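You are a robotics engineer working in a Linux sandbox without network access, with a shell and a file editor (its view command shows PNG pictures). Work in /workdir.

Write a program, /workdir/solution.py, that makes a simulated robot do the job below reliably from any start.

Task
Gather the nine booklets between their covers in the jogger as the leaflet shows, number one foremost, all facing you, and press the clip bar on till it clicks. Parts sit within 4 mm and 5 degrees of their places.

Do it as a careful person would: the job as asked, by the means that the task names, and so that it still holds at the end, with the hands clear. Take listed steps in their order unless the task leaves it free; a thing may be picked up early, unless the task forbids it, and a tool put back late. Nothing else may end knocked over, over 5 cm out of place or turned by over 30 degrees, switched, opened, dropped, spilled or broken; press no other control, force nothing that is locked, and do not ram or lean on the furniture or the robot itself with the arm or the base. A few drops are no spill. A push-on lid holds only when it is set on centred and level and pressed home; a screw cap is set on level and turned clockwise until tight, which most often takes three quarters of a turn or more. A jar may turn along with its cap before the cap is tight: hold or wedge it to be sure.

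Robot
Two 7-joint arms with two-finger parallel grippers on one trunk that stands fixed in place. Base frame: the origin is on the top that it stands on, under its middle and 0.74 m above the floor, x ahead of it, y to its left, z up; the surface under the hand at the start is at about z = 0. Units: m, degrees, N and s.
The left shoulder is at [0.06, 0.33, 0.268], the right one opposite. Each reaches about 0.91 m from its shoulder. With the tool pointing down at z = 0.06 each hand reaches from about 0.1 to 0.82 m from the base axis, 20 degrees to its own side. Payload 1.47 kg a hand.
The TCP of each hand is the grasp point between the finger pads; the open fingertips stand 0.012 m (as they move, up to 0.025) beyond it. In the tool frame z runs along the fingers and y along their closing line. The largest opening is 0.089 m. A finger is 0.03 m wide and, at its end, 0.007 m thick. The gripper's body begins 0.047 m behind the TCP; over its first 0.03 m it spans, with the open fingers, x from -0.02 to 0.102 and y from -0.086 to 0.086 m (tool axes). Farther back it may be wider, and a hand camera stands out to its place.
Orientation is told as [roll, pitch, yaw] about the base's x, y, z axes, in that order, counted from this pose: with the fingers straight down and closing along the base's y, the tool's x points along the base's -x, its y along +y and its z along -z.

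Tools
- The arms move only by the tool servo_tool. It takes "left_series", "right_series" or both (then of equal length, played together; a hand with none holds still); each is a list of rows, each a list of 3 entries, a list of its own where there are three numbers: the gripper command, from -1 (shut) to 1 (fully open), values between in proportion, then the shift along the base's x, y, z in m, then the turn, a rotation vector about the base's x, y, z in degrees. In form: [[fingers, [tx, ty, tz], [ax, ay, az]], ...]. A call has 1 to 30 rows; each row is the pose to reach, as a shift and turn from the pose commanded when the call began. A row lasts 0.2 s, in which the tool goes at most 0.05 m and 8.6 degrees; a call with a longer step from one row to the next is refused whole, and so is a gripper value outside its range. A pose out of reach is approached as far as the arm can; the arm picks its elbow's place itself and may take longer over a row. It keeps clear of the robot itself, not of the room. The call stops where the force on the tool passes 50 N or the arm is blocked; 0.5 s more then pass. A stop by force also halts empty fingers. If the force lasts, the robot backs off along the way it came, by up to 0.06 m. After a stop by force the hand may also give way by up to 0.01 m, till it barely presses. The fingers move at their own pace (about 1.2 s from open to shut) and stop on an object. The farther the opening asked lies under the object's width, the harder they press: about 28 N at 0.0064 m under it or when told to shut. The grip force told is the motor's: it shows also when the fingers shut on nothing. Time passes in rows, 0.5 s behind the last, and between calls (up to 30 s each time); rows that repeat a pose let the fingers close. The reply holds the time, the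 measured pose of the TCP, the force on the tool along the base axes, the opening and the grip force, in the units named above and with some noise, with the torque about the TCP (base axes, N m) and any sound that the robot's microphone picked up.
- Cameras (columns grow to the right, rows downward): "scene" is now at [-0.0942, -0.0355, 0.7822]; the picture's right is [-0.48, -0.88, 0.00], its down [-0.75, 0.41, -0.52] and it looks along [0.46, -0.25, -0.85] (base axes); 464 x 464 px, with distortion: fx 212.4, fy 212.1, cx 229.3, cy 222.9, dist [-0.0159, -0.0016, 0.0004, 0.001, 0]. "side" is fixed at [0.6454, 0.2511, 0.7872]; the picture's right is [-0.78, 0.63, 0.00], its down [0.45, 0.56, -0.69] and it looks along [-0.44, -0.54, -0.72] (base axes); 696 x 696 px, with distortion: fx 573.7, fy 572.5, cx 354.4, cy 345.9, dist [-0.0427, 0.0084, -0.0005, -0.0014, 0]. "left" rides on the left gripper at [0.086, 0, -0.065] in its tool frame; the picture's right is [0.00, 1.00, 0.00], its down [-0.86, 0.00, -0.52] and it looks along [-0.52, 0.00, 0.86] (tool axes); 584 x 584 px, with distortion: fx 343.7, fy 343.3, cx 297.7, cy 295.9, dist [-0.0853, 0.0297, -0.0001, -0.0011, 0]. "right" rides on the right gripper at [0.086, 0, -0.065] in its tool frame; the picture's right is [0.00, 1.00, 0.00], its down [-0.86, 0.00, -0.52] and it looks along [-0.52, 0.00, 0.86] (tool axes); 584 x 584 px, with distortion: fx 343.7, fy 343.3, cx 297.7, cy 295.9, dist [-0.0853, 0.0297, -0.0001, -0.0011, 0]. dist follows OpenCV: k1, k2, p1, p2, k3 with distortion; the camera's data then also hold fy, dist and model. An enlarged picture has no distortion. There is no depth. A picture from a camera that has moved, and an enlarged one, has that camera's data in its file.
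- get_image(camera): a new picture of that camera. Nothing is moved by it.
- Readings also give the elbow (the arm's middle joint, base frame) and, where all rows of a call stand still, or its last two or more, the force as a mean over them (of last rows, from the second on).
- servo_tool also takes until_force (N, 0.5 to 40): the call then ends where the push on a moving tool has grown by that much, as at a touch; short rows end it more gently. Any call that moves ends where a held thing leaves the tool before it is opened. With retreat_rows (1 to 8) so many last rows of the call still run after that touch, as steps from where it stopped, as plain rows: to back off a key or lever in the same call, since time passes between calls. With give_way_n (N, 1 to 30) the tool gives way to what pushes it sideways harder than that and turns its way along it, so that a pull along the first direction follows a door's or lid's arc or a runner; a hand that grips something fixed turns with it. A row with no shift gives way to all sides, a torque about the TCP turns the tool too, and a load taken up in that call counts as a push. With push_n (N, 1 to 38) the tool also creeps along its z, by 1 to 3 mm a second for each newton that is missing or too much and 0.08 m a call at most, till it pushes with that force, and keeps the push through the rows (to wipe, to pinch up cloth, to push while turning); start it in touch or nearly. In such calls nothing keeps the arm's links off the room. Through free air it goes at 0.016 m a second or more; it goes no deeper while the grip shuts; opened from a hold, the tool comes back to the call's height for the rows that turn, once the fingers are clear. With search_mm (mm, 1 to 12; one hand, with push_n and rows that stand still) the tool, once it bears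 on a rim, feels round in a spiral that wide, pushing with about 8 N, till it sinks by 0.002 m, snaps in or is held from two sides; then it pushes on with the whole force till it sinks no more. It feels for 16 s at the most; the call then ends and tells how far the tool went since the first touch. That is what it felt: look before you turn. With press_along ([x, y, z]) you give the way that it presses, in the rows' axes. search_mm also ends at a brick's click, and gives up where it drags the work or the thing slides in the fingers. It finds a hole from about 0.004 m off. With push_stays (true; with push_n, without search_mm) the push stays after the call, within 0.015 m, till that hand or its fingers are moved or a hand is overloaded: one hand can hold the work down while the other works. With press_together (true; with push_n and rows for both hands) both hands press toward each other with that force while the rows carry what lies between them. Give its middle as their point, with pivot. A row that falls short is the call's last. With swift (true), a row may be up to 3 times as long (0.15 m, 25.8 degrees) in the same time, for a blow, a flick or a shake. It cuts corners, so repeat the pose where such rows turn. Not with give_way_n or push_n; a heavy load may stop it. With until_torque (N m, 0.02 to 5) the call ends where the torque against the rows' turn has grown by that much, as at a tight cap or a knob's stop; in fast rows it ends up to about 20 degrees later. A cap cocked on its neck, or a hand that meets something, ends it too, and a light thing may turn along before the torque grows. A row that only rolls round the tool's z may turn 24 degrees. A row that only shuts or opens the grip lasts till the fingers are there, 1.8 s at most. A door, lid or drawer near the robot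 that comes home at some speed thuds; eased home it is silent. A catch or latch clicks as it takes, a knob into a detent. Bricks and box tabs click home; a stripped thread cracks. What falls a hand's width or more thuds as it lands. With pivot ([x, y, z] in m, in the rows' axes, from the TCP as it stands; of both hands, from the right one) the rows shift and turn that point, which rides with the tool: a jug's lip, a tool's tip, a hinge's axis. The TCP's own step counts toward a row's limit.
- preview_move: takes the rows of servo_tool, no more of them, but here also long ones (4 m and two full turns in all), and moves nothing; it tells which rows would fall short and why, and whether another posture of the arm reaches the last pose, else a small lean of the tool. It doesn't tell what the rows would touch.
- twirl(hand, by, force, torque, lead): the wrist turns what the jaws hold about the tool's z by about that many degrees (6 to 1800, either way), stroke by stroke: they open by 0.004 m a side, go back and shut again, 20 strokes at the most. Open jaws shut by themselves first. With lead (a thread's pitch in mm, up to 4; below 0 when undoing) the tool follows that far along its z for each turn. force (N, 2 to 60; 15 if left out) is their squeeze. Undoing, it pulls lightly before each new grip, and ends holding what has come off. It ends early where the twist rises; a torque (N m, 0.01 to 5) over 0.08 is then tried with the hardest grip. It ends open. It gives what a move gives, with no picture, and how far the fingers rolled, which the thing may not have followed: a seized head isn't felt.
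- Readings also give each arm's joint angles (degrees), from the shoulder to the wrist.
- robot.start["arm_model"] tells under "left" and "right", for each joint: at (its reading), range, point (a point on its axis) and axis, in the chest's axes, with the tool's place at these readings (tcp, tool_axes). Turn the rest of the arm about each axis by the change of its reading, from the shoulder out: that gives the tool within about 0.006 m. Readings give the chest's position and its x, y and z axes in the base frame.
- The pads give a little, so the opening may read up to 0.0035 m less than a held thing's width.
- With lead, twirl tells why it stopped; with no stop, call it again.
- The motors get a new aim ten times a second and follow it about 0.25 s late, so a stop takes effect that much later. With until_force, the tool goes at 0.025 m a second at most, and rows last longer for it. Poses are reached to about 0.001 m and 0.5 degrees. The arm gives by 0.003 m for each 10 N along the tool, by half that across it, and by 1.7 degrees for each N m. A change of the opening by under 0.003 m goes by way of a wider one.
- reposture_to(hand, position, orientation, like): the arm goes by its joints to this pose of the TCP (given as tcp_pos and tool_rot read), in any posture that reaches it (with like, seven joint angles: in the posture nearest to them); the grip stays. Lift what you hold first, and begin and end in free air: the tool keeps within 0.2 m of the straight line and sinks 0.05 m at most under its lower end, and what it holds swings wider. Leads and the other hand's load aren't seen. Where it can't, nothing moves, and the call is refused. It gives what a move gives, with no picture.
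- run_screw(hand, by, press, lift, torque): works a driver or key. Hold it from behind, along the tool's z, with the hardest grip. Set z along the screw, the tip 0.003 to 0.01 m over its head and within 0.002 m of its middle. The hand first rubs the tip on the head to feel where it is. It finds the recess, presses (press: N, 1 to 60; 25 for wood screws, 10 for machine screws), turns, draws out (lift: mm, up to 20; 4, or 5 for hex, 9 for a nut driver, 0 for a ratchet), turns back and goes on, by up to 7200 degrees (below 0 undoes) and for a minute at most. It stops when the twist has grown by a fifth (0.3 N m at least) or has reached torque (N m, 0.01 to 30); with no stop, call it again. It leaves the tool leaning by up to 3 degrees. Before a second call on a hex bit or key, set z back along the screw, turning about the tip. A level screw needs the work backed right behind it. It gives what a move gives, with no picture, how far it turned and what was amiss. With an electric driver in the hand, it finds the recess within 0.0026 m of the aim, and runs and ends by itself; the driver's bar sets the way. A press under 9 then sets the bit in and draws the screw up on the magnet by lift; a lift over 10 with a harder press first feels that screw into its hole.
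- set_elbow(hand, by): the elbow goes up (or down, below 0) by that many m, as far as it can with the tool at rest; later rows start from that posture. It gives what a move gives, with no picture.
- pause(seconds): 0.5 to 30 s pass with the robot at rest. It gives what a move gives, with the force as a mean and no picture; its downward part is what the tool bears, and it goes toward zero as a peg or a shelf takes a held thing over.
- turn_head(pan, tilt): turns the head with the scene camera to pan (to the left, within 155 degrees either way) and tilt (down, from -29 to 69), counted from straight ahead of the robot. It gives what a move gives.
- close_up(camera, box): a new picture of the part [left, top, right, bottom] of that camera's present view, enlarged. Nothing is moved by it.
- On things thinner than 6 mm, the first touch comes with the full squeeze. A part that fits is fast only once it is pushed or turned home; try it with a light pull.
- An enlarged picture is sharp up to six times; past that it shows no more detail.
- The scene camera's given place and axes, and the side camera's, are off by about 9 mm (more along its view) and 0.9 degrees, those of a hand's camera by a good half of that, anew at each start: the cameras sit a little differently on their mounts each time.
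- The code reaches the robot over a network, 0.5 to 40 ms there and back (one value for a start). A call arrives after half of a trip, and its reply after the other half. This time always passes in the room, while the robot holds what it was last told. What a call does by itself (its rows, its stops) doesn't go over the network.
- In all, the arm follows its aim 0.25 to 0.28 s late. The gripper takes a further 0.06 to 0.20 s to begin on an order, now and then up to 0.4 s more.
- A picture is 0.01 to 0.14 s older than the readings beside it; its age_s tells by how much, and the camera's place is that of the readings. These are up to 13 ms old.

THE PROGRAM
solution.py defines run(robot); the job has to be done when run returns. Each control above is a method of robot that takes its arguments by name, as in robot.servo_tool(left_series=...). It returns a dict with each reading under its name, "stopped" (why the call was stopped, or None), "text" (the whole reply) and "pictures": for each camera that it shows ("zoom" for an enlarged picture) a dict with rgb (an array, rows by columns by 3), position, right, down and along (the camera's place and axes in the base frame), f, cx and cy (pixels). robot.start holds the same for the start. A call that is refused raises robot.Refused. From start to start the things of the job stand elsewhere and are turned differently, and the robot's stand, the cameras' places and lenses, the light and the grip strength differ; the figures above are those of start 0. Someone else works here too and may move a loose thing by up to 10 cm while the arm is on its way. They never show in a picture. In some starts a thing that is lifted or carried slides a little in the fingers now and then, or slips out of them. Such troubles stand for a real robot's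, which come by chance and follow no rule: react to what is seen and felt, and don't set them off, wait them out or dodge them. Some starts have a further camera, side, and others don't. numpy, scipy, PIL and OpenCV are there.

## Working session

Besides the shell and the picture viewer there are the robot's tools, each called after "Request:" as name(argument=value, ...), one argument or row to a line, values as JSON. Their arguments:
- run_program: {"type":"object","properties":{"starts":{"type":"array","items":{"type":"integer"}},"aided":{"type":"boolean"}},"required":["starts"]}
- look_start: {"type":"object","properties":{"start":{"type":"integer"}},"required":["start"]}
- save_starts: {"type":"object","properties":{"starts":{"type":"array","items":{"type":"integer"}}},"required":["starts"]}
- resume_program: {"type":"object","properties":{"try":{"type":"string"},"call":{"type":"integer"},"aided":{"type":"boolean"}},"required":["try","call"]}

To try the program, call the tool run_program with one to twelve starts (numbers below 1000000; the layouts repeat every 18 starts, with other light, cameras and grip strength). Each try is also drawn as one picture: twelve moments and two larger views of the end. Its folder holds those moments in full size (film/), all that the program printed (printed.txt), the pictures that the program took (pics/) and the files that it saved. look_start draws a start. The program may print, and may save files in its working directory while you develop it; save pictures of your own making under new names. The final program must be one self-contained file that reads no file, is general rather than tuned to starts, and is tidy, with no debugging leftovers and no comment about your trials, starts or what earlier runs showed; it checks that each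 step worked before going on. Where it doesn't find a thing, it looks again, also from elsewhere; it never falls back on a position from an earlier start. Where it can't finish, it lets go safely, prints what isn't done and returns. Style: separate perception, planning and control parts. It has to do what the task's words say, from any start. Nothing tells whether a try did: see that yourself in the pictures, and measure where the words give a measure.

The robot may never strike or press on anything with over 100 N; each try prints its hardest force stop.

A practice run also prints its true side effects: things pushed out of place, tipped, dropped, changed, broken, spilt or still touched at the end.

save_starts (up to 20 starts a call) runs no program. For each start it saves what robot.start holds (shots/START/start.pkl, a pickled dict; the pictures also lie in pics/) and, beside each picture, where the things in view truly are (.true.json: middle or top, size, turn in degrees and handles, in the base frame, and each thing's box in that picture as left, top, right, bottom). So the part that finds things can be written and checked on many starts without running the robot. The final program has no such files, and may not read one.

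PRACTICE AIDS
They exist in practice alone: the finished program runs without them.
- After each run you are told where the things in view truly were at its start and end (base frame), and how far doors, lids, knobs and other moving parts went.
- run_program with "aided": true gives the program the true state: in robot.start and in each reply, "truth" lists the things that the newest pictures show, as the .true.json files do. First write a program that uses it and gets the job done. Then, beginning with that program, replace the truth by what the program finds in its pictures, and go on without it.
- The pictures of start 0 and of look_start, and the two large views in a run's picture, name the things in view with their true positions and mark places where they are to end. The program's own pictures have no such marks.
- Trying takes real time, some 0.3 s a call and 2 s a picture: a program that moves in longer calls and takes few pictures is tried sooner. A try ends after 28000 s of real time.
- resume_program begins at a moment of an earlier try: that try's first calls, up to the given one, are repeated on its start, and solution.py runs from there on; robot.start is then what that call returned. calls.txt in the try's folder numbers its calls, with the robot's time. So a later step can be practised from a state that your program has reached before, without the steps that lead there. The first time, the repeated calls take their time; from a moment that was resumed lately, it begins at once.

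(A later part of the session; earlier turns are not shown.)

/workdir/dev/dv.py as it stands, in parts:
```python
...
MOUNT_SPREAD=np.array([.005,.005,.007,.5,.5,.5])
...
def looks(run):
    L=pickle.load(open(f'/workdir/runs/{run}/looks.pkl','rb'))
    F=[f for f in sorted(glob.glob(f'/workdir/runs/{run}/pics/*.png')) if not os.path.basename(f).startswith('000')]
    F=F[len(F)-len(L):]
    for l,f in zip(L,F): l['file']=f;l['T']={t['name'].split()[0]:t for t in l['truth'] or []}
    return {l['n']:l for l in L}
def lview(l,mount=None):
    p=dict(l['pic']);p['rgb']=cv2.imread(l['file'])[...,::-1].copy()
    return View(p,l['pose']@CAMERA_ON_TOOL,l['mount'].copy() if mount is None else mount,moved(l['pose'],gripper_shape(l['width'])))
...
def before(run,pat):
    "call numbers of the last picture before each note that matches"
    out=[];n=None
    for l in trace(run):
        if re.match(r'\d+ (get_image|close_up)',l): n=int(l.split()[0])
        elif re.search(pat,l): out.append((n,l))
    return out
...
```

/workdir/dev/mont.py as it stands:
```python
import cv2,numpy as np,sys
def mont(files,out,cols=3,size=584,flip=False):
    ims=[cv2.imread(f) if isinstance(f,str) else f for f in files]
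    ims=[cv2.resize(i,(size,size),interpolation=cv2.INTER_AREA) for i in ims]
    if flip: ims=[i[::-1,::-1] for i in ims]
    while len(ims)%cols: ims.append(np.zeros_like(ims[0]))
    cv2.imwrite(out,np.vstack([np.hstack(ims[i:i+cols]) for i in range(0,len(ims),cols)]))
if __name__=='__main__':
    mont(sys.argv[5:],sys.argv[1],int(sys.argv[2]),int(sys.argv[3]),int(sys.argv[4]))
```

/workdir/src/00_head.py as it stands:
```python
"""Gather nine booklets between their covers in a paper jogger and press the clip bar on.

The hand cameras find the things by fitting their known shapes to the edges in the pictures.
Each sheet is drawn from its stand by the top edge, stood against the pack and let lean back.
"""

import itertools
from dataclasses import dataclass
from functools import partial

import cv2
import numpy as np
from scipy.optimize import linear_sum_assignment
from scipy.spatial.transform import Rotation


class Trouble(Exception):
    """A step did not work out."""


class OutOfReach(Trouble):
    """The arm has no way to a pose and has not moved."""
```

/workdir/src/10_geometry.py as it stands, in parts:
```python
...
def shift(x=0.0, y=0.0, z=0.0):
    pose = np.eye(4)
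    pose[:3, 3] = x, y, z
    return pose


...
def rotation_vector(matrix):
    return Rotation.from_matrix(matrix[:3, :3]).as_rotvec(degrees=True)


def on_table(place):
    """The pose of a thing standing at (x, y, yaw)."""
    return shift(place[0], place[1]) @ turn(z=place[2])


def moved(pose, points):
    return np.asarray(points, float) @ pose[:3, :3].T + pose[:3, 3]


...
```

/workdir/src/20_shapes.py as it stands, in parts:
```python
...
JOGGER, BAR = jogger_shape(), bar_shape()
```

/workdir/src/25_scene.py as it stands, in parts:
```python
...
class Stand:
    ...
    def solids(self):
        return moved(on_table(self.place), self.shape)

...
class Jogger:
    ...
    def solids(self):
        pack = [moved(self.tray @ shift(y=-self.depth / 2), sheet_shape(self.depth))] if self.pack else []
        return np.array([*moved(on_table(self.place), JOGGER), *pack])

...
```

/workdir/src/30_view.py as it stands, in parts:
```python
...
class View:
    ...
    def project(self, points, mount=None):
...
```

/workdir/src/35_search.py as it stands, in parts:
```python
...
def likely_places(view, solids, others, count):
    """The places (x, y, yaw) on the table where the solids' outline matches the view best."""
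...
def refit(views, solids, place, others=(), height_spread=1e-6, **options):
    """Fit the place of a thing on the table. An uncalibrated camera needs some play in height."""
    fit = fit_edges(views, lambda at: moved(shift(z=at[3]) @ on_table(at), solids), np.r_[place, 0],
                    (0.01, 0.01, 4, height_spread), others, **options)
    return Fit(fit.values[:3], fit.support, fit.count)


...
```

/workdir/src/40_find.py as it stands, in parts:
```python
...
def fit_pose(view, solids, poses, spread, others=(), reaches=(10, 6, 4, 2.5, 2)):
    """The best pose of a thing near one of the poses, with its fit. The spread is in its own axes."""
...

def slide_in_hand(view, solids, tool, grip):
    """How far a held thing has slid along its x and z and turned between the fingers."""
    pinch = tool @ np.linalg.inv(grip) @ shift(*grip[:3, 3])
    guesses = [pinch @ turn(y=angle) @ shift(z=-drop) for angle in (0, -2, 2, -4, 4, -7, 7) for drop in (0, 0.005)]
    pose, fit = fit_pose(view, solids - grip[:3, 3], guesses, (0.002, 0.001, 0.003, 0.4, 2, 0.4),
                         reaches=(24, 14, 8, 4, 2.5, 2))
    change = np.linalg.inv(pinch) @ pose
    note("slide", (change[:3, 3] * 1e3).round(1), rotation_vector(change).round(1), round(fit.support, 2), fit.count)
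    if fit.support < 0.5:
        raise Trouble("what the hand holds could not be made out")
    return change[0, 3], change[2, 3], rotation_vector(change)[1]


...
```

```bash
cd /workdir && cat src/60_arm.py src/70_job.py
```

```text
# --------------------------------------------------------------------------------------
# Control: one arm with its hand and camera
# --------------------------------------------------------------------------------------

class Arm:
    """Moves one hand and keeps its latest readings. A move that goes amiss raises Trouble."""

    def __init__(self, robot, side):
        self.robot, self.side = robot, side
        chest = shift(*robot.start["chest position"])
        chest[:3, :3] = np.array(robot.start["chest axes"]).T
        self.kinematics = Kinematics(robot.start["arm_model"][side], chest)
        self.mount, self.sounds = np.zeros(6), []
        self._read(robot.start)
        self.aim = self.pose
        self.opening = FULL_OPENING

    @property
    def holding(self):
        return self.opening == 0 and self.width > 0.0008

    def _read(self, reply):
        self.pose = shift(*reply[self.side + "_tcp_pos"])
        rotation = Rotation.from_euler("xyz", reply[self.side + "_tool_rot"], degrees=True)
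        self.pose[:3, :3] = rotation.as_matrix() @ TOOL_DOWN[:3, :3]
        self.joints = np.array(reply[self.side + "_joint angles"], float)
        self.width = reply[self.side + "_width"]
        self.text = reply.get("text", "")
        self.sounds += [line for line in self.text.splitlines() if line.startswith("heard")]
        return reply.get("stopped") or ""

    def _rows(self, poses):
        fingers = float(np.clip(2 * self.opening / FULL_OPENING - 1, -1, 1))
        rows = [[fingers, (pose[:3, 3] - self.aim[:3, 3]).tolist(),
                 rotation_vector(pose[:3, :3] @ self.aim[:3, :3].T).tolist()] for pose in poses]
        return {self.side + "_series": rows}

    def _servo(self, poses, **options):
        stopped = self._read(self.robot.servo_tool(**self._rows(poses), **options))
        if "as much as was asked" in stopped:
            way = [pose for a, b in zip([self.aim] + poses, poses) for pose in between(a, b, 0.0002)]
            self.aim = min(way, key=lambda pose: np.linalg.norm(pose[:3, 3] - self.pose[:3, 3]))
            return True
        self._arrive(poses[-1], stopped)
        return False

    def _arrive(self, goal, stopped):
        distance, angle = gap(self.pose, goal)
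        if stopped or distance > (0.004 if "out of reach" in self.text else 0.02) or angle > 4:
            self.aim = self.pose
            raise Trouble(stopped.split(";")[0] or "the hand fell short")
        self.aim = goal
        if self.opening == 0 and not self.holding:
            raise Trouble("the fingers are empty")

    def move(self, *goals, step=0.035, rest=2, **options):
        """Go through the goals in straight lines, easing into the last. Tells whether a touch ended it."""
        poses = [self.aim]
        for goal in goals:
            poses += between(poses[-1], goal, step)
        poses = poses[1:-1] + [blend(poses[-2], poses[-1], part) for part in (0.6, 0.9)] + [goals[-1]] * (1 + rest)
        return any(self._servo(poses[first:first + 30], **options) for first in range(0, len(poses), 30))

    def can_move(self, *goals):
        return self.robot.preview_move(**self._rows(goals))["text"].startswith("every row is in reach")

    def travel(self, goal, joints=None):
        """Go by the joints to a pose in free air."""
        joints = self.kinematics.solve(goal) if joints is None else joints
        if joints is None:
            raise Trouble("a pose is out of reach")
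        angles = Rotation.from_matrix(goal[:3, :3] @ TOOL_DOWN[:3, :3]).as_euler("xyz", degrees=True)
        try:
            reply = self.robot.reposture_to(hand=self.side, position=goal[:3, 3].tolist(),
                                            orientation=angles.tolist(), like=joints.tolist())
        except self.robot.Refused as refusal:
            raise OutOfReach(str(refusal)) from refusal
        self._arrive(goal, self._read(reply))

    def rise(self, height):
        if self.aim[2, 3] < height - 0.002:
            self.move(shift(z=height - self.aim[2, 3]) @ self.aim, rest=0)

    def set_fingers(self, opening):
        self.opening = opening
        self._servo([self.aim] * 3)

    def look(self, solids=None):
        """A view through the hand's camera, enlarged to show just the solids if they are given."""
        camera = self.pose @ CAMERA_ON_TOOL, self.mount, moved(self.pose, gripper_shape(self.width))
        if solids is None:
            return View(self.robot.get_image(camera=self.side)["pictures"][self.side], *camera)
        frame = View(self.robot.start["pictures"][self.side], *camera).frame(solids)
        return View(self.robot.close_up(camera=self.side, box=frame)["pictures"]["zoom"], *camera)


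# --------------------------------------------------------------------------------------
# Control: the job
# --------------------------------------------------------------------------------------

TUCKED = np.array([0, -25, 0, 125, 0, 60, 0], float)


def persist(what, step, tries):
    """Try a step till it works, telling it how many tries have gone before."""
    for tried in range(tries):
        try:
            return step(tried)
        except Trouble as trouble:
            print(f"{what}: {trouble}")
    raise Trouble(f"gave up on the {what}")


class Job:
    """Looks the table over, then works with the arm that is nearer to the jogger."""

    def __init__(self, robot):
        self.arms = [Arm(robot, "left"), Arm(robot, "right")]
        self.arm = self.jogger = self.grip = self.bar_seat = None
        self.stands, self.colours, self.clipped = [], {}, False

    def solids(self, but=None):
        return np.concatenate([thing.solids for thing in [self.jogger, *self.stands] if thing is not but])

    def go_and_see(self, target, distance, turned=180.0, slant=0.0):
        arm = self.arm
        arm.rise(SAFE_HEIGHT)
        for more in (0, 15, -15, 30, -30):
            for pose in viewpoints(arm.kinematics, target, distance, outward(arm.kinematics, target) + turned, slant + more):
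                try:
                    arm.travel(pose)
                except OutOfReach:
                    continue
                arm.move(pose, rest=0)
                return
        raise Trouble("there is no viewpoint in reach")

    # Looking the table over

    def find_jogger(self, tried):
        ahead, inward, pitch = ((0.40, 0, 22), (0.45, 0.12, 22), (0.40, 0.06, 8))[tried % 3]
        for arm in sorted(self.arms, key=lambda arm: arm.pose[1, 3] / arm.kinematics.shoulder[1]):
            side = np.sign(arm.kinematics.shoulder[1])
            lookout = shift(ahead, side * (0.3 - inward), 0.5) @ turn(z=180) @ turn(y=pitch) @ TOOL_DOWN
            if arm.pose[2, 3] < 0.42:
                high = shift(z=0.42 - arm.pose[2, 3]) @ arm.pose
                way = lookout[:3, 3] - high[:3, 3]
                arm.move(shift(*way * min(1.0, 0.12 / np.linalg.norm(way))) @ high, rest=0)
            arm.travel(lookout)
        fits = [fit for arm in self.arms if (fit := find_black(arm.look(), JOGGER))]
        note("sightings", fits)
        if not fits:
            raise Trouble("it is not in sight")
        self.jogger = Jogger(max(fits, key=lambda fit: fit.merit).values)
        self.arm, idle = sorted(self.arms, key=lambda arm: abs(arm.kinematics.shoulder[1] - self.jogger.place[1]))
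        idle.travel(idle.kinematics.chain(TUCKED)[0], TUCKED)
        self.measure_jogger()

    def measure_jogger(self):
        """Look at the jogger from all round, which also tells how the camera sits on the hand."""
        views = []
        for distance, turned, slant in ((0.3, 270, 18), (0.3, 90, 18), (0.33, 0, 21), (0.42, 180, 5)):
            self.go_and_see((*self.jogger.place[:2], 0.09), distance, turned, slant)
            views.append(self.arm.look(self.jogger.solids))
        fit = refit(views, JOGGER, self.jogger.place, reaches=(28, 18, 12, 8, 5, 3, 2, 2), calibrate=True)
        note("jogger", fit, self.arm.mount)
        if fit.support < 0.55:
            self.arm.mount[:] = 0
            raise Trouble("it could not be measured")
        self.jogger.place = fit.values

    def find_stands(self, tried):
        self.stands, missing, colours = [], [Stand(5), Stand(6)], []
        self.go_and_see((*self.jogger.place[:2], 0.0), 0.64, 180 + 90 * tried)
        overview = self.arm.look()
        while missing:
            _, fit = best_stand(overview, missing, self.solids())
            self.go_and_see((*fit.values[:2], 0.2), 0.3 + 0.03 * tried, 180 + 90 * tried)
            stand, fit = best_stand(self.arm.look(), missing, self.solids())
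            view = self.arm.look(moved(on_table(fit.values), stand.shape))
            measure_stand(view, stand, fit.values, self.solids())
            colours += [edge_colour(view, on_table(stand.place) @ rest, stand.solids) for rest in stand.rests]
            missing.remove(stand)
            self.stands.append(stand)
        self.colours = dict(zip(name_colours(colours), colours))
        names = iter(self.colours)
        for stand in self.stands:
            stand.sheets = [next(names) for _ in stand.rests]

    # Gathering the sheets

    def check_colour(self, view, sheet, pose, solids=()):
        note("tint", round(tint_gap(edge_colour(view, pose, solids), self.colours[sheet]), 3))
        if tint_gap(edge_colour(view, pose, solids), self.colours[sheet]) > 0.13:
            raise Trouble("it is not where it should be")

    def hover_over(self, stand, sheet):
        arm, pose = self.arm, stand.pose_of(sheet)
        for grip in sheet_grips(arm.kinematics, pose, self.jogger.seat_of(sheet)):
            try:
                arm.travel(pose @ shift(z=0.1) @ grip)
            except OutOfReach:
                continue
            if arm.can_move(pose @ grip):
                arm.move(pose @ shift(z=HOVER) @ grip)
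                return grip
        raise Trouble("it is out of reach")

    def take(self, sheet, tried):
        arm = self.arm
        stand = next(stand for stand in self.stands if sheet in stand.sheets)
        if arm.opening != SHEET_OPENING:
            arm.set_fingers(SHEET_OPENING)
        if tried:
            self.go_and_see((*stand.place[:2], 0.2), 0.33, 120 + 60 * tried)
            follow_stand(arm.look(), stand, self.solids(but=stand))
        self.grip = self.hover_over(stand, sheet)
        follow_stand(view := arm.look(), stand, self.solids(but=stand))
        pose = stand.pose_of(sheet)
        distance, angle = gap(pose @ shift(z=HOVER) @ self.grip, arm.aim)
        if distance > 0.01 or angle > 4:
            raise Trouble("its stand has been moved")
        self.check_colour(view, sheet, pose, stand.solids)
        if arm.move(pose @ shift(z=0.04) @ self.grip, pose @ self.grip, step=0.005, rest=1, until_force=6):
            raise Trouble("the fingers met something")
        arm.set_fingers(0)
        if arm.width > 1.7 * sheet.thickness:
            arm.set_fingers(SHEET_OPENING)
            raise Trouble("the fingers caught more than one sheet")

    def carry(self, sheet):
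        arm, seat = self.arm, self.jogger.seat_of(sheet)
        pose = arm.aim @ np.linalg.inv(self.grip)
        if moved(pose, sheet.shape)[:, 2].min() < CARRY_HEIGHT - 0.07:
            drawn = pose @ shift(z=0.035)
            arm.move(drawn @ self.grip, shift(z=0.03) @ drawn @ self.grip, lifted(arm.kinematics, drawn, self.grip), rest=0)
        arm.travel(before_seat(seat, *ENTRY) @ self.grip)
        arm.move(before_seat(seat, 0.018, 0.11) @ self.grip, rest=1)
        near_edge = sheet.shape[sheet.shape[:, 0] * self.grip[0, 0] > 0]
        view = arm.look(moved(arm.pose @ np.linalg.inv(self.grip), near_edge))
        along, _, angle = slide_in_hand(view, sheet.shape[None], arm.pose, self.grip)
        grip = slid(self.grip, along, 0, angle)
        if abs((self.grip @ np.linalg.inv(grip))[0, 3]) > 0.003:
            note("regrip")
            self.grip = grip

    def stand_in(self, sheet):
        arm, seat, grip = self.arm, self.jogger.seat_of(sheet), self.grip
        arm.move(before_seat(seat, 0.016, 0.095) @ grip, before_seat(seat, 0.012, 0.04) @ grip,
                 before_seat(seat, 0.002, 0.022) @ grip, step=0.015, rest=0)
        height = np.inf
        for _ in range(4):
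            arm.move(before_seat(seat, -0.001, -0.004) @ grip, step=0.002, until_force=4)
            last, height = height, (np.linalg.inv(seat) @ arm.pose @ np.linalg.inv(grip))[2, 3]
            note("touch", round(height * 1e3, 1))
            if height < 0.002 or last - height < 0.001:
                break
        arm.set_fingers(SHEET_OPENING)
        arm.move(before_seat(seat, 0, height + 0.018, 7) @ grip, before_seat(seat, 0, height + 0.038, 7) @ grip, step=0.005, rest=0)
        arm.move(before_seat(seat, 0, 0.09, 7) @ grip, rest=1)

    def gather(self, sheet, tried):
        note("==", sheet.name)
        if not self.arm.holding:
            self.take(sheet, tried)
        self.carry(sheet)
        self.stand_in(sheet)

    def settle(self, sheet, tried):
        view = self.arm.look()
        pose = pose_in_jogger(view, self.jogger, sheet)
        try:
            self.check_colour(view, sheet, self.jogger.seat_of(sheet) if pose is None else pose)
        except Trouble as trouble:
            print(sheet.name, "settle", trouble)
        next(stand for stand in self.stands if sheet in stand.sheets).remove(sheet)
        self.jogger.pack.append(sheet)

    # The clip bar

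    def find_bar(self):
        fit = find_black(self.arm.look(), BAR, self.solids())
        note("bar", fit)
        if fit is None:
            raise Trouble("it is not in sight")
        return on_table((*fit.values[:2], wrap(fit.values[2] + 90, 180) - 90))

    def take_bar(self, tried):
        arm = self.arm
        arm.set_fingers(BAR_OPENING)
        self.go_and_see((self.jogger.place[0] - 0.1, self.jogger.place[1], 0.0), 0.55, 180 + 70 * tried)
        pose = self.find_bar()
        for self.grip, self.bar_seat in bar_grips(arm.kinematics, pose, self.jogger.bar_seat, self.solids()):
            try:
                arm.travel(shift(z=SAFE_HEIGHT) @ pose @ self.grip)
            except OutOfReach:
                continue
            if arm.can_move(pose @ self.grip):
                break
        else:
            raise Trouble("it is out of reach")
        note("grip", rotation_vector(self.grip @ TOOL_DOWN))
        arm.move(shift(z=HOVER) @ pose @ self.grip)
        pose = self.find_bar()
        distance, angle = gap(shift(z=HOVER) @ pose @ self.grip, arm.aim)
        if distance > 0.015 or angle > 8:
            raise Trouble("it has been moved")
        if arm.move(shift(z=0.03) @ pose @ self.grip, pose @ self.grip, step=0.005, until_force=6):
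            raise Trouble("the hand met something")
        arm.set_fingers(0)
        if abs(arm.width - BAR_WIDTH) > 0.003:
            arm.set_fingers(BAR_OPENING)
            raise Trouble("the fingers did not get it across its width")

    def clip(self, tried):
        arm = self.arm
        note("== bar")
        if not arm.holding:
            self.take_bar(tried)
        seat = self.bar_seat
        arm.rise(SAFE_HEIGHT + 0.02)
        arm.travel(seat @ shift(z=0.09) @ self.grip)
        arm.move(seat @ shift(z=0.04) @ self.grip, step=0.015)
        self.grip = slid(self.grip, *slide_in_hand(arm.look(), BAR, arm.pose, self.grip))
        arm.move(seat @ shift(z=0.028) @ self.grip, step=0.015, rest=3)
        arm.sounds.clear()
        for force in (12, 18, 25):
            arm.move(seat @ shift(z=-0.015) @ self.grip, step=0.002, until_force=force)
            note(force, ((np.linalg.inv(seat) @ arm.pose @ np.linalg.inv(self.grip))[:3, 3] * 1e3).round(1), arm.sounds)
            if any("snap" in sound or "click" in sound for sound in arm.sounds):
                break
        else:
            arm.move(seat @ shift(z=0.04) @ self.grip, step=0.005)
            raise Trouble("it did not click")
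        self.clipped = True
        arm.set_fingers(BAR_OPENING)
        arm.move(seat @ shift(z=0.1) @ self.grip)
        arm.look()

    def work(self):
        persist("jogger", self.find_jogger, 3)
        persist("stands", self.find_stands, 4)
        for sheet in SHEETS:
            persist(sheet.name, partial(self.gather, sheet), 6)
            persist(sheet.name, partial(self.settle, sheet), 3)
        persist("clip bar", self.clip, 6)

    def withdraw(self):
        arm = self.arm
        if arm.holding:
            arm.move(shift(z=-arm.aim[2, 3]) @ arm.aim, step=0.02, until_force=5)
            arm.set_fingers(arm.width + 0.014)
        arm.rise(SAFE_HEIGHT + 0.05)


def run(robot):
    job = Job(robot)
    try:
        job.work()
    except Trouble as trouble:
        print(f"Not done: {trouble}")
    job.withdraw()
```

```bash
cd /workdir && cat dev/dv.py dev/trace.py build.sh; ls runs; nproc; free -g
```

```text
import glob,json,pickle,cv2,numpy as np,os,sys,time
from dataclasses import dataclass
from scipy.spatial.transform import Rotation
np.set_printoptions(precision=4,suppress=True,linewidth=170)
MOUNT_SPREAD=np.array([.005,.005,.007,.5,.5,.5])
for f in sorted(glob.glob('/workdir/src/*.py')): exec(compile(open(f).read(),f,'exec'))
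from mont import mont
def loadpic(f):
    p=json.load(open(f[:-4]+'.json'));p['rgb']=cv2.imread(f)[...,::-1].copy();return p
def overlay(view,solids,others=(),k=2,gain=1.5,reach=2):
    im=cv2.resize(np.clip(view.image[...,::-1]*gain,0,255).astype(np.uint8),None,fx=k,fy=k,interpolation=cv2.INTER_CUBIC)
    m=EdgeMatches(view,solids,np.reshape(others,(-1,8,3)),reach)
    ok=m.found&(abs(m.errors(solids))<1.2)
    for p,o in zip(view.project(m.points(solids)),ok):
        cv2.circle(im,tuple(int(v) for v in np.round(((p+.5)*k-.5)*16)),20,(0,255,0) if o else (0,0,255),-1,cv2.LINE_AA,4)
    for s in view.screens:
        for a,b in EDGES:
            q=view.project(np.linspace(s[a],s[b],10))
            cv2.polylines(im,[np.round((q+.5)*k-.5).astype(np.int32)],False,(255,128,0),1)
    return im
def truth(start):
    T={}
    for f in glob.glob(f'/workdir/shots/{start%18}/pics/*.true.json'):
        for t in json.load(open(f))['things']: T[t['name']]=t
    return T
def handview(f,opening=.089,mount=None):
    p=loadpic(f);C=camera_pose(p)
    return View(p,C,np.zeros(6) if mount is None else mount,moved(C@np.linalg.inv(CAMERA_ON_TOOL),gripper_shape(opening)))
def full_stand(n): return np.array([stand_shape(n)]+[moved(slot_pose(n,i),sheet_shape(.0022)) for i in range(n)])
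def looks(run):
    L=pickle.load(open(f'/workdir/runs/{run}/looks.pkl','rb'))
    F=[f for f in sorted(glob.glob(f'/workdir/runs/{run}/pics/*.png')) if not os.path.basename(f).startswith('000')]
    F=F[len(F)-len(L):]
    for l,f in zip(L,F): l['file']=f;l['T']={t['name'].split()[0]:t for t in l['truth'] or []}
    return {l['n']:l for l in L}
def lview(l,mount=None):
    p=dict(l['pic']);p['rgb']=cv2.imread(l['file'])[...,::-1].copy()
    return View(p,l['pose']@CAMERA_ON_TOOL,l['mount'].copy() if mount is None else mount,moved(l['pose'],gripper_shape(l['width'])))
note=print
import re
def trace(run): return open(f'/workdir/runs/{run}/trace.txt').read().split('\n')
def before(run,pat):
    "call numbers of the last picture before each note that matches"
    out=[];n=None
    for l in trace(run):
        if re.match(r'\d+ (get_image|close_up)',l): n=int(l.split()[0])
        elif re.search(pat,l): out.append((n,l))
    return out
def nums(l): return np.array([float(x) for x in re.findall(r'-?\d+\.\d*',l)])


class _Trace:
    def __init__(s, robot):
        s._r = robot; s.start = robot.start; s.Refused = robot.Refused; s.n = 0; s.f = open('trace.txt', 'w'); s.last = None
    def __getattr__(s, name):
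        fn = getattr(s._r, name)
        def call(**kw):
            s.n += 1
            h = kw.get('hand') or ('left' if 'left_series' in kw else 'right' if 'right_series' in kw else None)
            opt = {k: (np.round(v, 3).tolist() if isinstance(v, list) else v) for k, v in kw.items() if not k.endswith('series') and k not in ('hand', 'position', 'orientation', 'like')}
            try: o = fn(**kw)
            except s.Refused as e:
                print(s.n, name, h, 'REFUSED', e, {k: np.round(v, 3).tolist() for k, v in kw.items() if k in ('position', 'orientation', 'like')}, file=s.f, flush=True); raise
            s.last = o
            note = [l for l in o['text'].split('\n') if not l.startswith(('left_', 'right_', 'chest', 'clock', 'head', 'taken', 'truth')) and 'joints allow' not in l and 'of its own' not in l]
            if 'clock' in o and h:
                print(s.n, name[:5], h[0], o['clock'], opt or '', *[str(o[h + '_' + k]).replace(' ', '') for k in ('tcp_pos', 'tool_rot', 'force', 'torque', 'width', 'finger_force')], str([round(a) for a in o[h + '_joint angles']]).replace(' ', ''), 'STOP' if o['stopped'] else '', [n[:160].split('; the comm')[0].replace('the force on the tool changed by as much as was asked', 'touch') for n in note] or '', file=s.f, flush=True)
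            else: print(s.n, name, opt, [n[:200] for n in note] if name == 'preview_move' else '', file=s.f, flush=True)
            return o
        return call


_run = run
def run(robot):
    import builtins, pickle
    t = _Trace(robot)
    def pr(*a, **k):
        builtins.print(*a, **k)
        if 'file' not in k: builtins.print('#!', *a, file=t.f, flush=True)
    globals()['print'] = pr
    globals()['note'] = lambda *a: builtins.print('#', *a, file=t.f, flush=True)
    np.set_printoptions(precision=4, suppress=True, linewidth=200)
    looks = []; look = Arm.look
    def logged(self, *a, **k):
        v = look(self, *a, **k)
        p = {k: x for k, x in next(iter(t.last['pictures'].values())).items() if k != 'rgb'}
        looks.append(dict(n=t.n, side=self.side, pose=self.pose.copy(), width=self.width, mount=self.mount.copy(), pic=p, truth=t.last.get('truth')))
        pickle.dump(looks, open('looks.pkl', 'wb'))
        return v
    Arm.look = logged
    _run(t)
#!/bin/sh
cd /workdir; cat src/*.py "$@" dev/trace.py > solution.py; python3 -m py_compile solution.py && python3 -m pyflakes solution.py 2>/dev/null | grep -v "'note'"; rm -rf __pycache__; wc -l solution.py
002_start7
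003_start7
004_start8
005_start8
006_start8
007_start8
008_start8
009_start8
010_start0
010_start1
010_start10
010_start14
010_start15
010_start16
010_start4
010_start6
011_start0
011_start14
012_start1
012_start10
012_start11
012_start2
012_start3
012_start4
012_start5
012_start6
012_start7
012_start9
2
               total        used        free      shared  buff/cache   available
Mem:               3           0           3           0           0           3
Swap:              0           0           0
```

View /workdir/start0/pics/000_side.png

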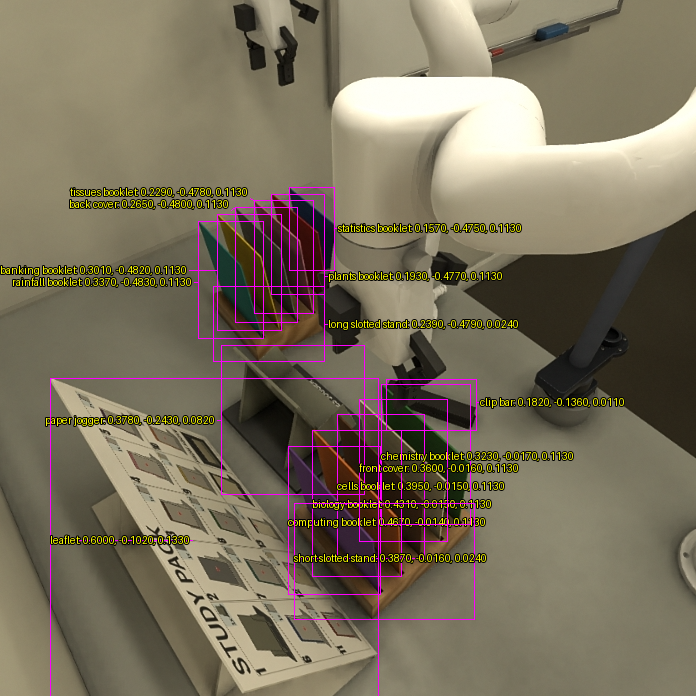

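```bash
cd /workdir && cat dev/e1.py dev/e2.py dev/e3.py dev/mont.py; head -40 runs/012_start1/trace.txt | cut -c1-260; ls runs/012_start1 runs/012_start1/pics | head -40
```

```text
import sys;sys.path.insert(0,'/workdir/dev')
from dv import *
G=shift(z=.204)@TOOL_DOWN
ims=[]
for r in ('011_start0','011_start14'):
    L=looks(r)
    for n,l in L.items():
        if .0005<l['width']<.004 and ((n<60 or n in(84,88)) or n in (122,126)):
            g=G@turn(y=-20) if r.endswith('14') and n in(122,126) else G
            v=lview(l);P=l['pose']@np.linalg.inv(g)@shift(z=.204)
            th=.002 if n<50 else .0022
            S=sheet_shape(th)-(0,0,.204)
            R=[fit_pose([v],S,P@turn(y=k)@shift(z=-z),(.002,.001,.003,.4,2,.4),reaches=(24,14,8,4,2.5,2)) for k in (0,-2,2,-4,4,-6,6) for z in (0,.005)]
            Q,f=max(R,key=lambda r:r[1].merit)
            E=np.linalg.inv(P)@Q
            c=moved(Q,(0,0,-.099));t=min((np.array(t['centre']) for t in l['T'].values()),key=lambda t:np.linalg.norm(t-c))
            print(n,(E[:3,3]*1e3).round(1),rotation_vector(E).round(1),f.count,[int(f.support*100) for _,f in R],'err',((c-t)@P[:3,:3]*1e3).round(1))
            if (r,n) in(('011_start0',122),('011_start0',88),('011_start14',54),('011_start14',126)): ims.append(overlay(v,moved(Q,S)[None],k=1))
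mont(ims,'v/a.png',4,480)
print(looks('011_start0')[88]['T']['tissues'],looks('011_start0')[245]['T']['clip'])
import sys;sys.path.insert(0,'/workdir/dev')
from dv import *
for r,ns,tilt in (('011_start0',(241,245),20),('011_start14',(228,232),-20)):
    L=looks(r)
    for n in ns:
        l=L[n];v=lview(l);g=shift(z=.033)@TOOL_DOWN@turn(y=tilt)
        P=l['pose']@np.linalg.inv(g)@shift(z=.033);S=BAR-(0,0,.033)
        R=[fit_pose([v],S,P@turn(y=k)@shift(z=-z),(.002,.001,.003,.4,2,.4),reaches=(24,14,8,4,2.5,2)) for k in (0,-2,2,-4,4,-6,6) for z in (0,.005)]
        Q,f=max(R,key=lambda r:r[1].merit);E=np.linalg.inv(P)@Q
        print(n,(E[:3,3]*1e3).round(1),rotation_vector(E).round(1),f.count,[int(f.support*100) for _,f in R],'err',((moved(Q,(0,0,-.022))-l['T']['clip']['centre'])@P[:3,:3]*1e3).round(1))
import sys;sys.path.insert(0,'/workdir/dev')
from dv import *
L=looks('011_start14')
J=Jogger(np.array([0.3161,0.1615,-79.0937]))
ns=[n for n,l in L.items() if n>30 and .012<l['width']<.02]
st=[Stand(6,[0.3533,-0.1337,-121.16]),Stand(5,[0.2934,0.4346,-112.44])]
st[0].sheets=[SHEETS[i] for i in (4,9,2,0,7,5)];st[1].sheets=[SHEETS[i] for i in (6,10,1,8,3)]
for sh,a,b in zip(SHEETS,ns[::2],ns[1::2]):
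    s=next(s for s in st if sh in s.sheets);v=lview(L[a]);t0=time.time()
    follow_stand(v,s,J.solids);c=edge_colour(v,s.pose_of(sh),s.solids)
    v=lview(L[b]);P=pose_in_jogger(v,J,sh);c2=edge_colour(v,P)
    print('   ',sh.name,c,c2,round(tint_gap(c,np.array(sh.colour)),3),round(tint_gap(c,c2),3),round(time.time()-t0,1))
    s.remove(sh);J.pack.append(sh)
C=np.array([s.colour for s in SHEETS],float);print(np.array([[tint_gap(a,b) for a in C] for b in C]).round(2))
import cv2,numpy as np,sys
def mont(files,out,cols=3,size=584,flip=False):
    ims=[cv2.imread(f) if isinstance(f,str) else f for f in files]
    ims=[cv2.resize(i,(size,size),interpolation=cv2.INTER_AREA) for i in ims]
    if flip: ims=[i[::-1,::-1] for i in ims]
    while len(ims)%cols: ims.append(np.zeros_like(ims[0]))
    cv2.imwrite(out,np.vstack([np.hstack(ims[i:i+cols]) for i in range(0,len(ims),cols)]))
if __name__=='__main__':
    mont(sys.argv[5:],sys.argv[1],int(sys.argv[2]),int(sys.argv[3]),int(sys.argv[4]))
1 servo l 2.2  [0.4402,0.0955,0.4483] [0.0,0.0,0.1] [-1.1,-0.4,0.1] [-0.01,-0.01,-0.01] 0.0887 0.0 [28,-1,4,82,0,100,-148]  
2 repos l 5.9  [0.3999,0.3003,0.4994] [-0.2,22.0,179.9] [0.1,-0.4,0.3] [-0.02,-0.01,0.01] 0.0887 0.0 [6,-36,0,111,-2,83,6]  
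3 servo r 7.7  [0.1406,-0.6358,0.4367] [0.0,0.0,0.0] [0.0,-0.6,-0.3] [0.01,-0.01,-0.02] 0.089 0.0 [-75,-27,0,108,0,99,105]  
4 repos r 10.3  [0.3995,-0.2993,0.5003] [-0.1,22.2,-179.7] [0.4,-0.5,-0.3] [-0.04,-0.04,0.02] 0.089 0.0 [6,-36,0,111,-2,83,6]  
5 get_image {'camera': 'left'} 
6 get_image {'camera': 'right'} 
# sightings [Fit(values=array([  0.387 ,  -0.1954, 106.8769]), support=0.9077380952380952, count=336)]
7 repos l 12.8  [0.4901,0.3305,0.3671] [0.0,19.9,179.8] [-0.2,-0.3,0.0] [-0.01,-0.03,0.03] 0.0887 0.0 [0,-25,0,125,0,60,0]  
8 repos r 15.4  [0.383,-0.1857,0.3053] [-0.1,3.0,-67.4] [-0.7,-0.6,-0.3] [-0.01,-0.02,0.02] 0.089 0.1 [23,-24,-1,128,3,77,-91]  
9 servo r 16.6  [0.3831,-0.1859,0.3056] [0.0,3.0,-67.5] [0.4,0.2,0.3] [0.0,-0.01,0.0] 0.089 0.0 [23,-24,-1,128,3,77,-91]  
10 close_up {'camera': 'right', 'box': [162, 82, 451, 371]} 
11 repos r 20.9  [0.3911,-0.2049,0.3058] [-0.1,2.9,112.2] [0.1,0.3,-0.7] [0.01,0.04,0.02] 0.089 0.1 [22,-24,0,128,-3,76,91]  
12 servo r 22.0  [0.3911,-0.2049,0.3058] [-0.1,2.9,112.2] [0.0,-0.1,0.1] [0.0,0.04,0.0] 0.089 0.0 [22,-24,0,128,-3,76,91]  
13 close_up {'camera': 'right', 'box': [158, 81, 455, 378]} 
14 repos r 27.4  [0.3552,-0.191,0.3335] [0.0,-0.1,-7.8] [0.3,-1.0,0.8] [0.01,0.0,0.0] 0.089 0.1 [27,-30,-2,127,-1,82,-146]  
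15 servo r 28.5  [0.3552,-0.1911,0.3334] [0.0,-0.1,-7.9] [-0.6,0.3,0.4] [0.02,0.01,0.0] 0.089 0.1 [27,-30,-1,127,-1,82,-146]  
16 close_up {'camera': 'right', 'box': [163, 70, 419, 326]} 
17 repos r 32.3  [0.3612,-0.2062,0.4222] [0.1,16.0,-157.4] [0.0,-0.6,0.2] [-0.03,-0.03,-0.02] 0.089 0.1 [22,-40,0,124,0,80,-1]  
18 servo r 33.4  [0.3611,-0.2061,0.4221] [0.1,16.0,-157.4] [0.3,-0.5,0.1] [-0.01,0.01,-0.03] 0.089 0.1 [22,-40,0,124,0,80,-1]  
19 close_up {'camera': 'right', 'box': [202, 133, 392, 323]} 
# jogger Fit(values=array([  0.3882,  -0.1934, 106.2819]), support=0.340142751661334, count=4063) [ 0.0151  0.0147  0.0009  2.4243 -1.9376 -0.4999]
#! jogger: it could not be measured
20 repos r 35.1  [0.45,-0.1798,0.5002] [-0.2,22.0,179.9] [-0.3,0.3,0.4] [0.01,0.01,0.02] 0.089 0.0 [26,-22,0,100,-9,82,26]  
21 servo l 37.0  [0.4622,0.2269,0.474] [-0.1,20.1,179.8] [-0.3,-0.3,-0.3] [0.01,0.01,-0.03] 0.0887 0.2 [3,-24,10,106,0,78,13]  
22 repos l 38.2  [0.45,0.1798,0.4996] [0.1,22.2,-179.8] [0.6,-0.9,0.4] [0.01,0.06,0.02] 0.0887 0.2 [26,-22,0,100,-10,81,26]  
23 get_image {'camera': 'left'} 
24 get_image {'camera': 'right'} 
# sightings [Fit(values=array([  0.3926,  -0.199 , 107.0257]), support=0.615916955017301, count=289), Fit(values=array([  0.3858,  -0.1948, 106.5844]), support=0.862876254180602, count=299)]
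25 repos l 40.9  [0.4894,0.3302,0.3663] [-0.1,20.0,-179.8] [-0.4,0.7,0.5] [0.0,0.02,-0.01] 0.0887 0.1 [0,-25,0,125,0,60,0]  
26 repos r 43.9  [0.382,-0.1854,0.3053] [0.1,3.0,-67.3] [-0.5,-0.1,0.1] [0.04,0.01,-0.02] 0.089 0.1 [24,-25,-1,128,3,76,-91]  
27 servo r 45.0  [0.3822,-0.1854,0.3054] [0.1,3.0,-67.4] [0.3,-0.3,0.5] [0.01,-0.02,0.01] 0.089 0.0 [24,-25,-1,128,3,76,-91]  
28 close_up {'camera': 'right', 'box': [161, 81, 450, 370]} 
29 repos r 49.4  [0.3892,-0.2047,0.3055] [0.1,2.8,112.6] [1.3,0.1,0.7] [-0.03,0.03,0.0] 0.089 0.0 [22,-25,0,128,-3,77,91]  
30 servo r 50.5  [0.3892,-0.2046,0.3055] [0.1,2.8,112.7] [0.1,-0.2,-1.2] [0.02,0.02,0.0] 0.089 0.2 [22,-25,0,128,-3,77,90]  
31 close_up {'camera': 'right', 'box': [156, 80, 455, 379]} 
32 repos r 55.9  [0.3534,-0.1907,0.3329] [-0.1,-0.2,-7.5] [-0.1,0.2,0.3] [0.0,-0.01,0.01] 0.089 0.1 [27,-30,-1,128,-1,82,-146]  
33 servo r 57.0  [0.3535,-0.1907,0.3329] [-0.1,-0.2,-7.6] [-0.1,0.1,0.0] [-0.01,0.01,-0.02] 0.089 0.0 [27,-30,-1,128,-1,82,-146]  
34 close_up {'camera': 'right', 'box': [163, 70, 419, 326]} 
35 repos r 60.6  [0.3597,-0.2057,0.4229] [-0.1,16.0,-157.6] [-0.3,-0.1,0.3] [-0.02,0.0,-0.02] 0.089 0.0 [22,-40,0,124,0,80,0]  
36 servo r 61.8  [0.3597,-0.2057,0.4227] [0.0,15.9,-157.5] [0.2,-0.2,0.3] [0.03,-0.03,0.0] 0.089 0.0 [22,-40,0,124,0,80,0]  
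runs/012_start1:
calls.txt
film
film.png
looks.pkl
pics
printed.txt
solution.py
trace.txt

runs/012_start1/pics:
000_left.json
000_left.png
000_right.json
000_right.png
000_scene.json
000_scene.png
000_side.json
000_side.png
006_left.json
006_left.png
007_right.json
007_right.png
013_zoom.json
013_zoom.png
017_zoom.json
017_zoom.png
021_zoom.json
021_zoom.png
025_zoom.json
025_zoom.png
029_left.json
029_left.png
030_right.json
030_right.png
036_zoom.json
036_zoom.png
040_zoom.json
040_zoom.png
044_zoom.json
```

```bash
cd /workdir && cat > dev/e4.py <<'EOF'
import sys;sys.path.insert(0,'/workdir/dev')
from dv import *
from scipy.optimize import least_squares
def cal(views,solids):
    corners=solids.reshape(-1,3);seen=[]
    for v in views:
        poses=[shift(z=z)@on_table(p) for p in likely_places(v,solids,(),2) for z in (-.012,0,.012)]
        P,f=fit_pose(v,solids,poses,(.01,.01,.015,.6,.6,3),reaches=(16,10,6,4,3))
        print('   %.2f'%f.support,(P[:3,3]*1e3).round(0),end='')
        seen.append(v.project(moved(P,corners)))
    def err(at): return np.r_[np.ravel([v.project(moved(on_table(at),corners),at[3:]) for v in views]-np.array(seen))/10,at[3:]/MOUNT_SPREAD]
    at=least_squares(err,np.r_[P[:2,3],rotation_vector(P)[2],np.zeros(6)],x_scale='jac').x
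    views[0].mount[:]=at[3:]
    print('\n   ',at)
    return refit(views,solids,at[:3],reaches=(6,4,3,2,2),calibrate=True)
for r in sys.argv[1:]:
    L=looks(r);Z=[n for n,l in L.items() if 'zoom' in l['file']]
    for n,line in before(r,'^# jogger')[:1]:
        i=Z.index(n);m=np.zeros(6);V=[lview(L[k],m) for k in Z[i-3:i+1]];t0=time.time()
        f=cal(V,JOGGER);T=next(l['T']['paper'] for l in L.values() if 'paper' in l['T'])
        print(r,f,m,T['centre'],T.get('turn'),T.get('yaw'),round(time.time()-t0,1));print('   old',line[9:])
EOF
python3 dev/e4.py 012_start1 012_start6 012_start9 012_start2 012_start3 012_start4 012_start5 012_start7 012_start10 012_start11 011_start0 011_start14
```

```text
   0.81 [ 386. -214.   -1.]   0.83 [ 398. -197.   -2.]   0.84 [ 397. -215.   -1.]   0.84 [ 383. -199.   -3.]
    [  0.3922  -0.2055 106.5955   0.0064  -0.0026  -0.0041   0.2787   0.3369  -0.0018]
012_start1 Fit(values=array([  0.3922,  -0.2054, 106.6507]), support=0.8400283553875236, count=4232) [ 0.0066 -0.002  -0.0041  0.3632  0.3155 -0.0506] [0.392, -0.206, 0.082] None 107.0 3.1
   old Fit(values=array([  0.3882,  -0.1934, 106.2819]), support=0.340142751661334, count=4063) [ 0.0151  0.0147  0.0009  2.4243 -1.9376 -0.4999]
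   0.79 [ 283. -207.    4.]   0.86 [ 270. -197.    4.]   0.76 [ 286. -201.    4.]   0.72 [ 265. -205.    2.]
    [  0.2762  -0.2018 -90.1832  -0.0013  -0.0032   0.0009   0.8997  -0.2094  -0.1174]
012_start6 Fit(values=array([  0.2763,  -0.2018, -89.8234]), support=0.7468572837071727, count=4057) [-0.0018 -0.0025  0.0008  0.9904 -0.0683 -0.5044] [0.277, -0.202, 0.082] None -90.0 3.1
   old Fit(values=array([  0.2695,  -0.2051, -91.0179]), support=0.414070351758794, count=3980) [ 0.0049  0.0016  0.0032  0.7182 -0.7399  0.5998]
   0.83 [ 368. -185.   -5.]   0.86 [ 359. -204.   -6.]   0.83 [ 358. -186.   -7.]   0.86 [ 376. -199.   -5.]
    [ 0.3638 -0.1944 91.8072 -0.004   0.0051 -0.0028 -0.6006 -0.4981 -0.084 ]
012_start9 Fit(values=array([ 0.3638, -0.1945, 91.8136]), support=0.8431372549019608, count=3927) [-0.0039  0.0051 -0.0033 -0.6171 -0.5129 -0.1363] [0.364, -0.194, 0.082] None 92.0 3.3
   old Fit(values=array([ 0.3712, -0.2011, 91.3825]), support=0.41527504911591356, count=4072) [ 0.0047  0.0015 -0.0026 -0.4969 -0.5554  0.4016]
   0.81 [ 364. -120.    4.]   0.86 [ 370. -124.    4.]   0.78 [ 364. -124.    3.]   0.75 [ 369. -119.    4.]
    [  0.3669  -0.1224 -84.6939   0.0015  -0.0016   0.0039  -0.4208  -0.0124   0.0027]
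012_start2 Fit(values=array([  0.3669,  -0.1225, -84.7151]), support=0.7684669411479778, count=4129) [ 0.0014 -0.0021  0.0036 -0.5189  0.0017  0.035 ] [0.367, -0.122, 0.082] None -84.0 3.0
   old Fit(values=array([  0.3669,  -0.1225, -84.7321]), support=0.7702179176755448, count=4130) [ 0.0014 -0.0021  0.0036 -0.5206 -0.0046  0.0491]
   0.86 [ 342. -245.   -2.]   0.88 [ 332. -238.   -3.]   0.83 [ 343. -239.   -3.]   0.84 [ 334. -247.   -4.]
    [ 0.3373 -0.2415 92.0732 -0.0022 -0.0023 -0.0045  0.0881 -0.1847 -0.0391]
012_start3 Fit(values=array([ 0.3373, -0.2415, 92.129 ]), support=0.8367246874233881, count=4079) [-0.0023 -0.002  -0.0048  0.1298 -0.1576 -0.083 ] [0.337, -0.242, 0.082] None 92.0 3.1
   old Fit(values=array([ 0.3373, -0.2415, 92.1301]), support=0.8362343711694042, count=4079) [-0.0023 -0.002  -0.0048  0.1308 -0.1567 -0.0855]
   0.86 [ 337. -167.    1.]   0.84 [ 341. -179.    1.]   0.76 [ 333. -171.    0.]   0.78 [ 345. -172.    1.]
    [  0.3388  -0.173  -92.4602  -0.001    0.0024   0.0028  -0.346   -0.1162   0.0824]
012_start4 Fit(values=array([  0.3386,  -0.1732, -92.3818]), support=0.7734297108673978, count=4012) [-0.0011  0.0019  0.0021 -0.4243 -0.0916  0.0614] [0.339, -0.173, 0.082] None -93.0 3.1
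   old Fit(values=array([  0.3386,  -0.1732, -92.3968]), support=0.7704386839481555, count=4012) [-0.0011  0.0018  0.0021 -0.4286 -0.0998  0.0774]
   0.78 [ 374. -237.    3.]   0.85 [ 378. -236.    4.]   0.82 [ 376. -239.    3.]   0.79 [ 374. -235.    2.]
    [  0.376   -0.2368 -79.9938   0.0009  -0.0014   0.0026   0.1176   0.1177   0.1056]
012_start5 Fit(values=array([  0.3762,  -0.2368, -80.2582]), support=0.765215299494828, count=4157) [ 0.0008 -0.0012  0.0025  0.1277  0.0754  0.3753] [0.376, -0.237, 0.082] None -80.0 3.0
   old Fit(values=array([  0.3762,  -0.2368, -80.2581]), support=0.7661775318739475, count=4157) [ 0.0008 -0.0012  0.0025  0.1282  0.0759  0.3741]
   0.75 [ 317. -188.    4.]   0.83 [ 319. -187.    4.]   0.78 [ 317. -188.    4.]   0.79 [ 316. -187.    4.]
    [  0.3176  -0.1876 -74.7958  -0.0004  -0.0019   0.0034  -0.0158   0.2008   0.053 ]
012_start7 Fit(values=array([  0.3174,  -0.1874, -74.7978]), support=0.7431746798743658, count=4139) [-0.0003 -0.0024  0.0028 -0.0909  0.1856  0.0345] [0.318, -0.188, 0.082] None -75.0 3.1
   old Fit(values=array([  0.3174,  -0.1874, -74.7902]), support=0.7419666586131916, count=4139) [-0.0004 -0.0024  0.0028 -0.0918  0.1881  0.0281]
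   0.82 [ 389. -182.  -12.]   0.75 [ 380. -170.  -11.]   0.74 [ 393. -175.  -12.]   0.72 [ 381. -180.  -13.]
    [   0.3846   -0.1759 -178.8729    0.0006   -0.0006   -0.0135    0.0449   -0.3214    0.0829]
012_start10 Fit(values=array([   0.3846,   -0.176 , -179.1265]), support=0.7490297542043984, count=3865) [ 0.0019 -0.0005 -0.0137  0.0583 -0.542   0.3187] [0.385, -0.176, 0.082] None -179.0 3.1
   old Fit(values=array([   0.3846,   -0.176 , -179.1264]), support=0.7498059508408796, count=3865) [ 0.0019 -0.0005 -0.0137  0.0581 -0.5422  0.3185]
   0.81 [ 296. -126.    4.]   0.81 [ 301. -137.    4.]   0.78 [ 292. -130.    3.]   0.74 [ 302. -130.    5.]
    [   0.298    -0.1312 -100.6213   -0.003     0.0037    0.006     0.098     0.1523    0.1023]
012_start11 Fit(values=array([   0.2978,   -0.1311, -100.63  ]), support=0.7751556016597511, count=3856) [-0.0028  0.0037  0.0056  0.0916  0.1294  0.0927] [0.298, -0.131, 0.082] None -101.0 2.9
   old Fit(values=array([   0.2978,   -0.1311, -100.6302]), support=0.7751556016597511, count=3856) [-0.0028  0.0037  0.0056  0.0911  0.1309  0.0943]
   0.67 [ 371. -243.    1.]   0.78 [ 383. -242.    2.]   0.76 [ 375. -248.    1.]   0.72 [ 377. -238.    1.]
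    [  0.3772  -0.2431 -85.8085   0.0067   0.0002   0.0015  -0.0398  -0.1699   0.0257]
011_start0 Fit(values=array([  0.377,  -0.243, -86.3  ]), support=0.7391516333495856, count=4102) [ 0.0076  0.0002  0.0012 -0.0703 -0.3924  0.4509] [0.378, -0.243, 0.082] None -86.0 2.9
   old Fit(values=array([  0.377 ,  -0.243 , -86.2801]), support=0.7222709979514194, count=3417) [ 0.0075  0.0002  0.0012 -0.0628 -0.3842  0.4315]
   0.84 [311. 158.  -7.]   0.85 [322. 165.  -8.]   0.69 [317. 155.  -8.]   0.80 [314. 166.  -9.]
    [  0.3162   0.1613 -79.1056   0.0031  -0.0022  -0.0095  -0.0702  -0.0343  -0.1074]
011_start14 Fit(values=array([  0.3161,   0.1615, -79.1322]), support=0.7442489851150202, count=3695) [ 0.0032 -0.0031 -0.0103 -0.2081 -0.0705 -0.1044] [0.316, 0.162, 0.082] None -79.0 3.0
   old Fit(values=array([  0.3161,   0.1615, -79.0937]), support=0.734548825710754, count=3236) [ 0.0034 -0.0029 -0.0102 -0.1864 -0.0774 -0.1486]
```

```bash
cd /workdir && python3 - <<'EOF'
import re
s=open('src/40_find.py').read()
s=s.replace('''def slide_in_hand(''','''def calibrate(views, solids):
    """Fit the place of a thing on the table together with the mount that the views share."""
    def pose_in(view):
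        guesses = [shift(z=height) @ on_table(place) for place in likely_places(view, solids, (), 2)
                   for height in (-0.012, 0, 0.012)]
        return fit_pose(view, solids, guesses, (0.01, 0.01, 0.015, 0.6, 0.6, 3), reaches=(16, 10, 6, 4, 3))[0]

    def errors(at):
        expected = [view.project(moved(on_table(at), solids), at[3:]) for view in views]
        return np.r_[np.ravel(expected - seen) / 10, at[3:] / MOUNT_SPREAD]

    poses = [pose_in(view) for view in views]
    seen = np.array([view.project(moved(pose, solids)) for view, pose in zip(views, poses)])
    rough = least_squares(errors, np.r_[poses[0][:2, 3], rotation_vector(poses[0])[2], np.zeros(6)], x_scale="jac").x
    views[0].mount[:] = rough[3:]
    return refit(views, solids, rough[:3], reaches=(6, 4, 3, 2, 2), with_mount=True)


def slide_in_hand(''')
open('src/40_find.py','w').write(s)
s=open('src/30_view.py').read()
s=s.replace('calibrate','with_mount')
open('src/30_view.py','w').write(s)
s=open('src/00_head.py').read()
s=s.replace('import linear_sum_assignment','import least_squares, linear_sum_assignment')
open('src/00_head.py','w').write(s)
s=open('src/70_job.py').read()
s=s.replace('refit(views, JOGGER, self.jogger.place, reaches=(28, 18, 12, 8, 5, 3, 2, 2), calibrate=True)','calibrate(views, JOGGER)')
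open('src/70_job.py','w').write(s)
EOF
cat > /tmp/a.py <<'EOF'
import sys;sys.path.insert(0,'/workdir/dev')
from dv import *
ims=[]
for r in ('012_start3','012_start10'):
    L=looks(r)
    B=before(r,'^# stand')
    for n,line in B[:3]:
        print(n,line);ims.append(cv2.imread(L[n]['file']))
mont(ims,'v/a.png',3,560)
EOF
python3 /tmp/a.py
```

```text
26 # stand 6 Fit(values=array([  0.3325,  -0.5051, -76.7876,   0.154 ,   0.0899,   0.0333,  -0.3257,  -0.0953,  -0.1646]), support=0.9791459781529295, count=1007)
30 # stand 5 Fit(values=array([  0.2661,   0.078 , -92.2811,   0.0309,   0.2529,  -0.107 ,   0.4584,   0.372 ]), support=0.8040345821325648, count=1041)
35 # stand 5 Fit(values=array([  0.2685,   0.0779, -92.3003,   0.0757,   0.066 ,   0.0203,  -0.0756,  -0.1213]), support=0.7339449541284404, count=872)
26 # stand 5 Fit(values=array([   0.2143,    0.0491, -109.5231,   -0.102 ,    0.1306,   -0.2132,   -0.2524,   -0.3045]), support=0.9057632398753894, count=1284)
30 # stand 6 Fit(values=array([  0.3273,  -0.4365, -64.4099,   0.1579,   0.1197,   0.0843,  -0.2595,  -0.016 ,  -0.0735]), support=0.9885057471264368, count=1131)
35 # stand 5 Fit(values=array([   0.2149,    0.0492, -109.6246,    0.0547,    0.0318,   -0.0464,   -0.0925,   -0.1289]), support=0.8666666666666667, count=855)
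```

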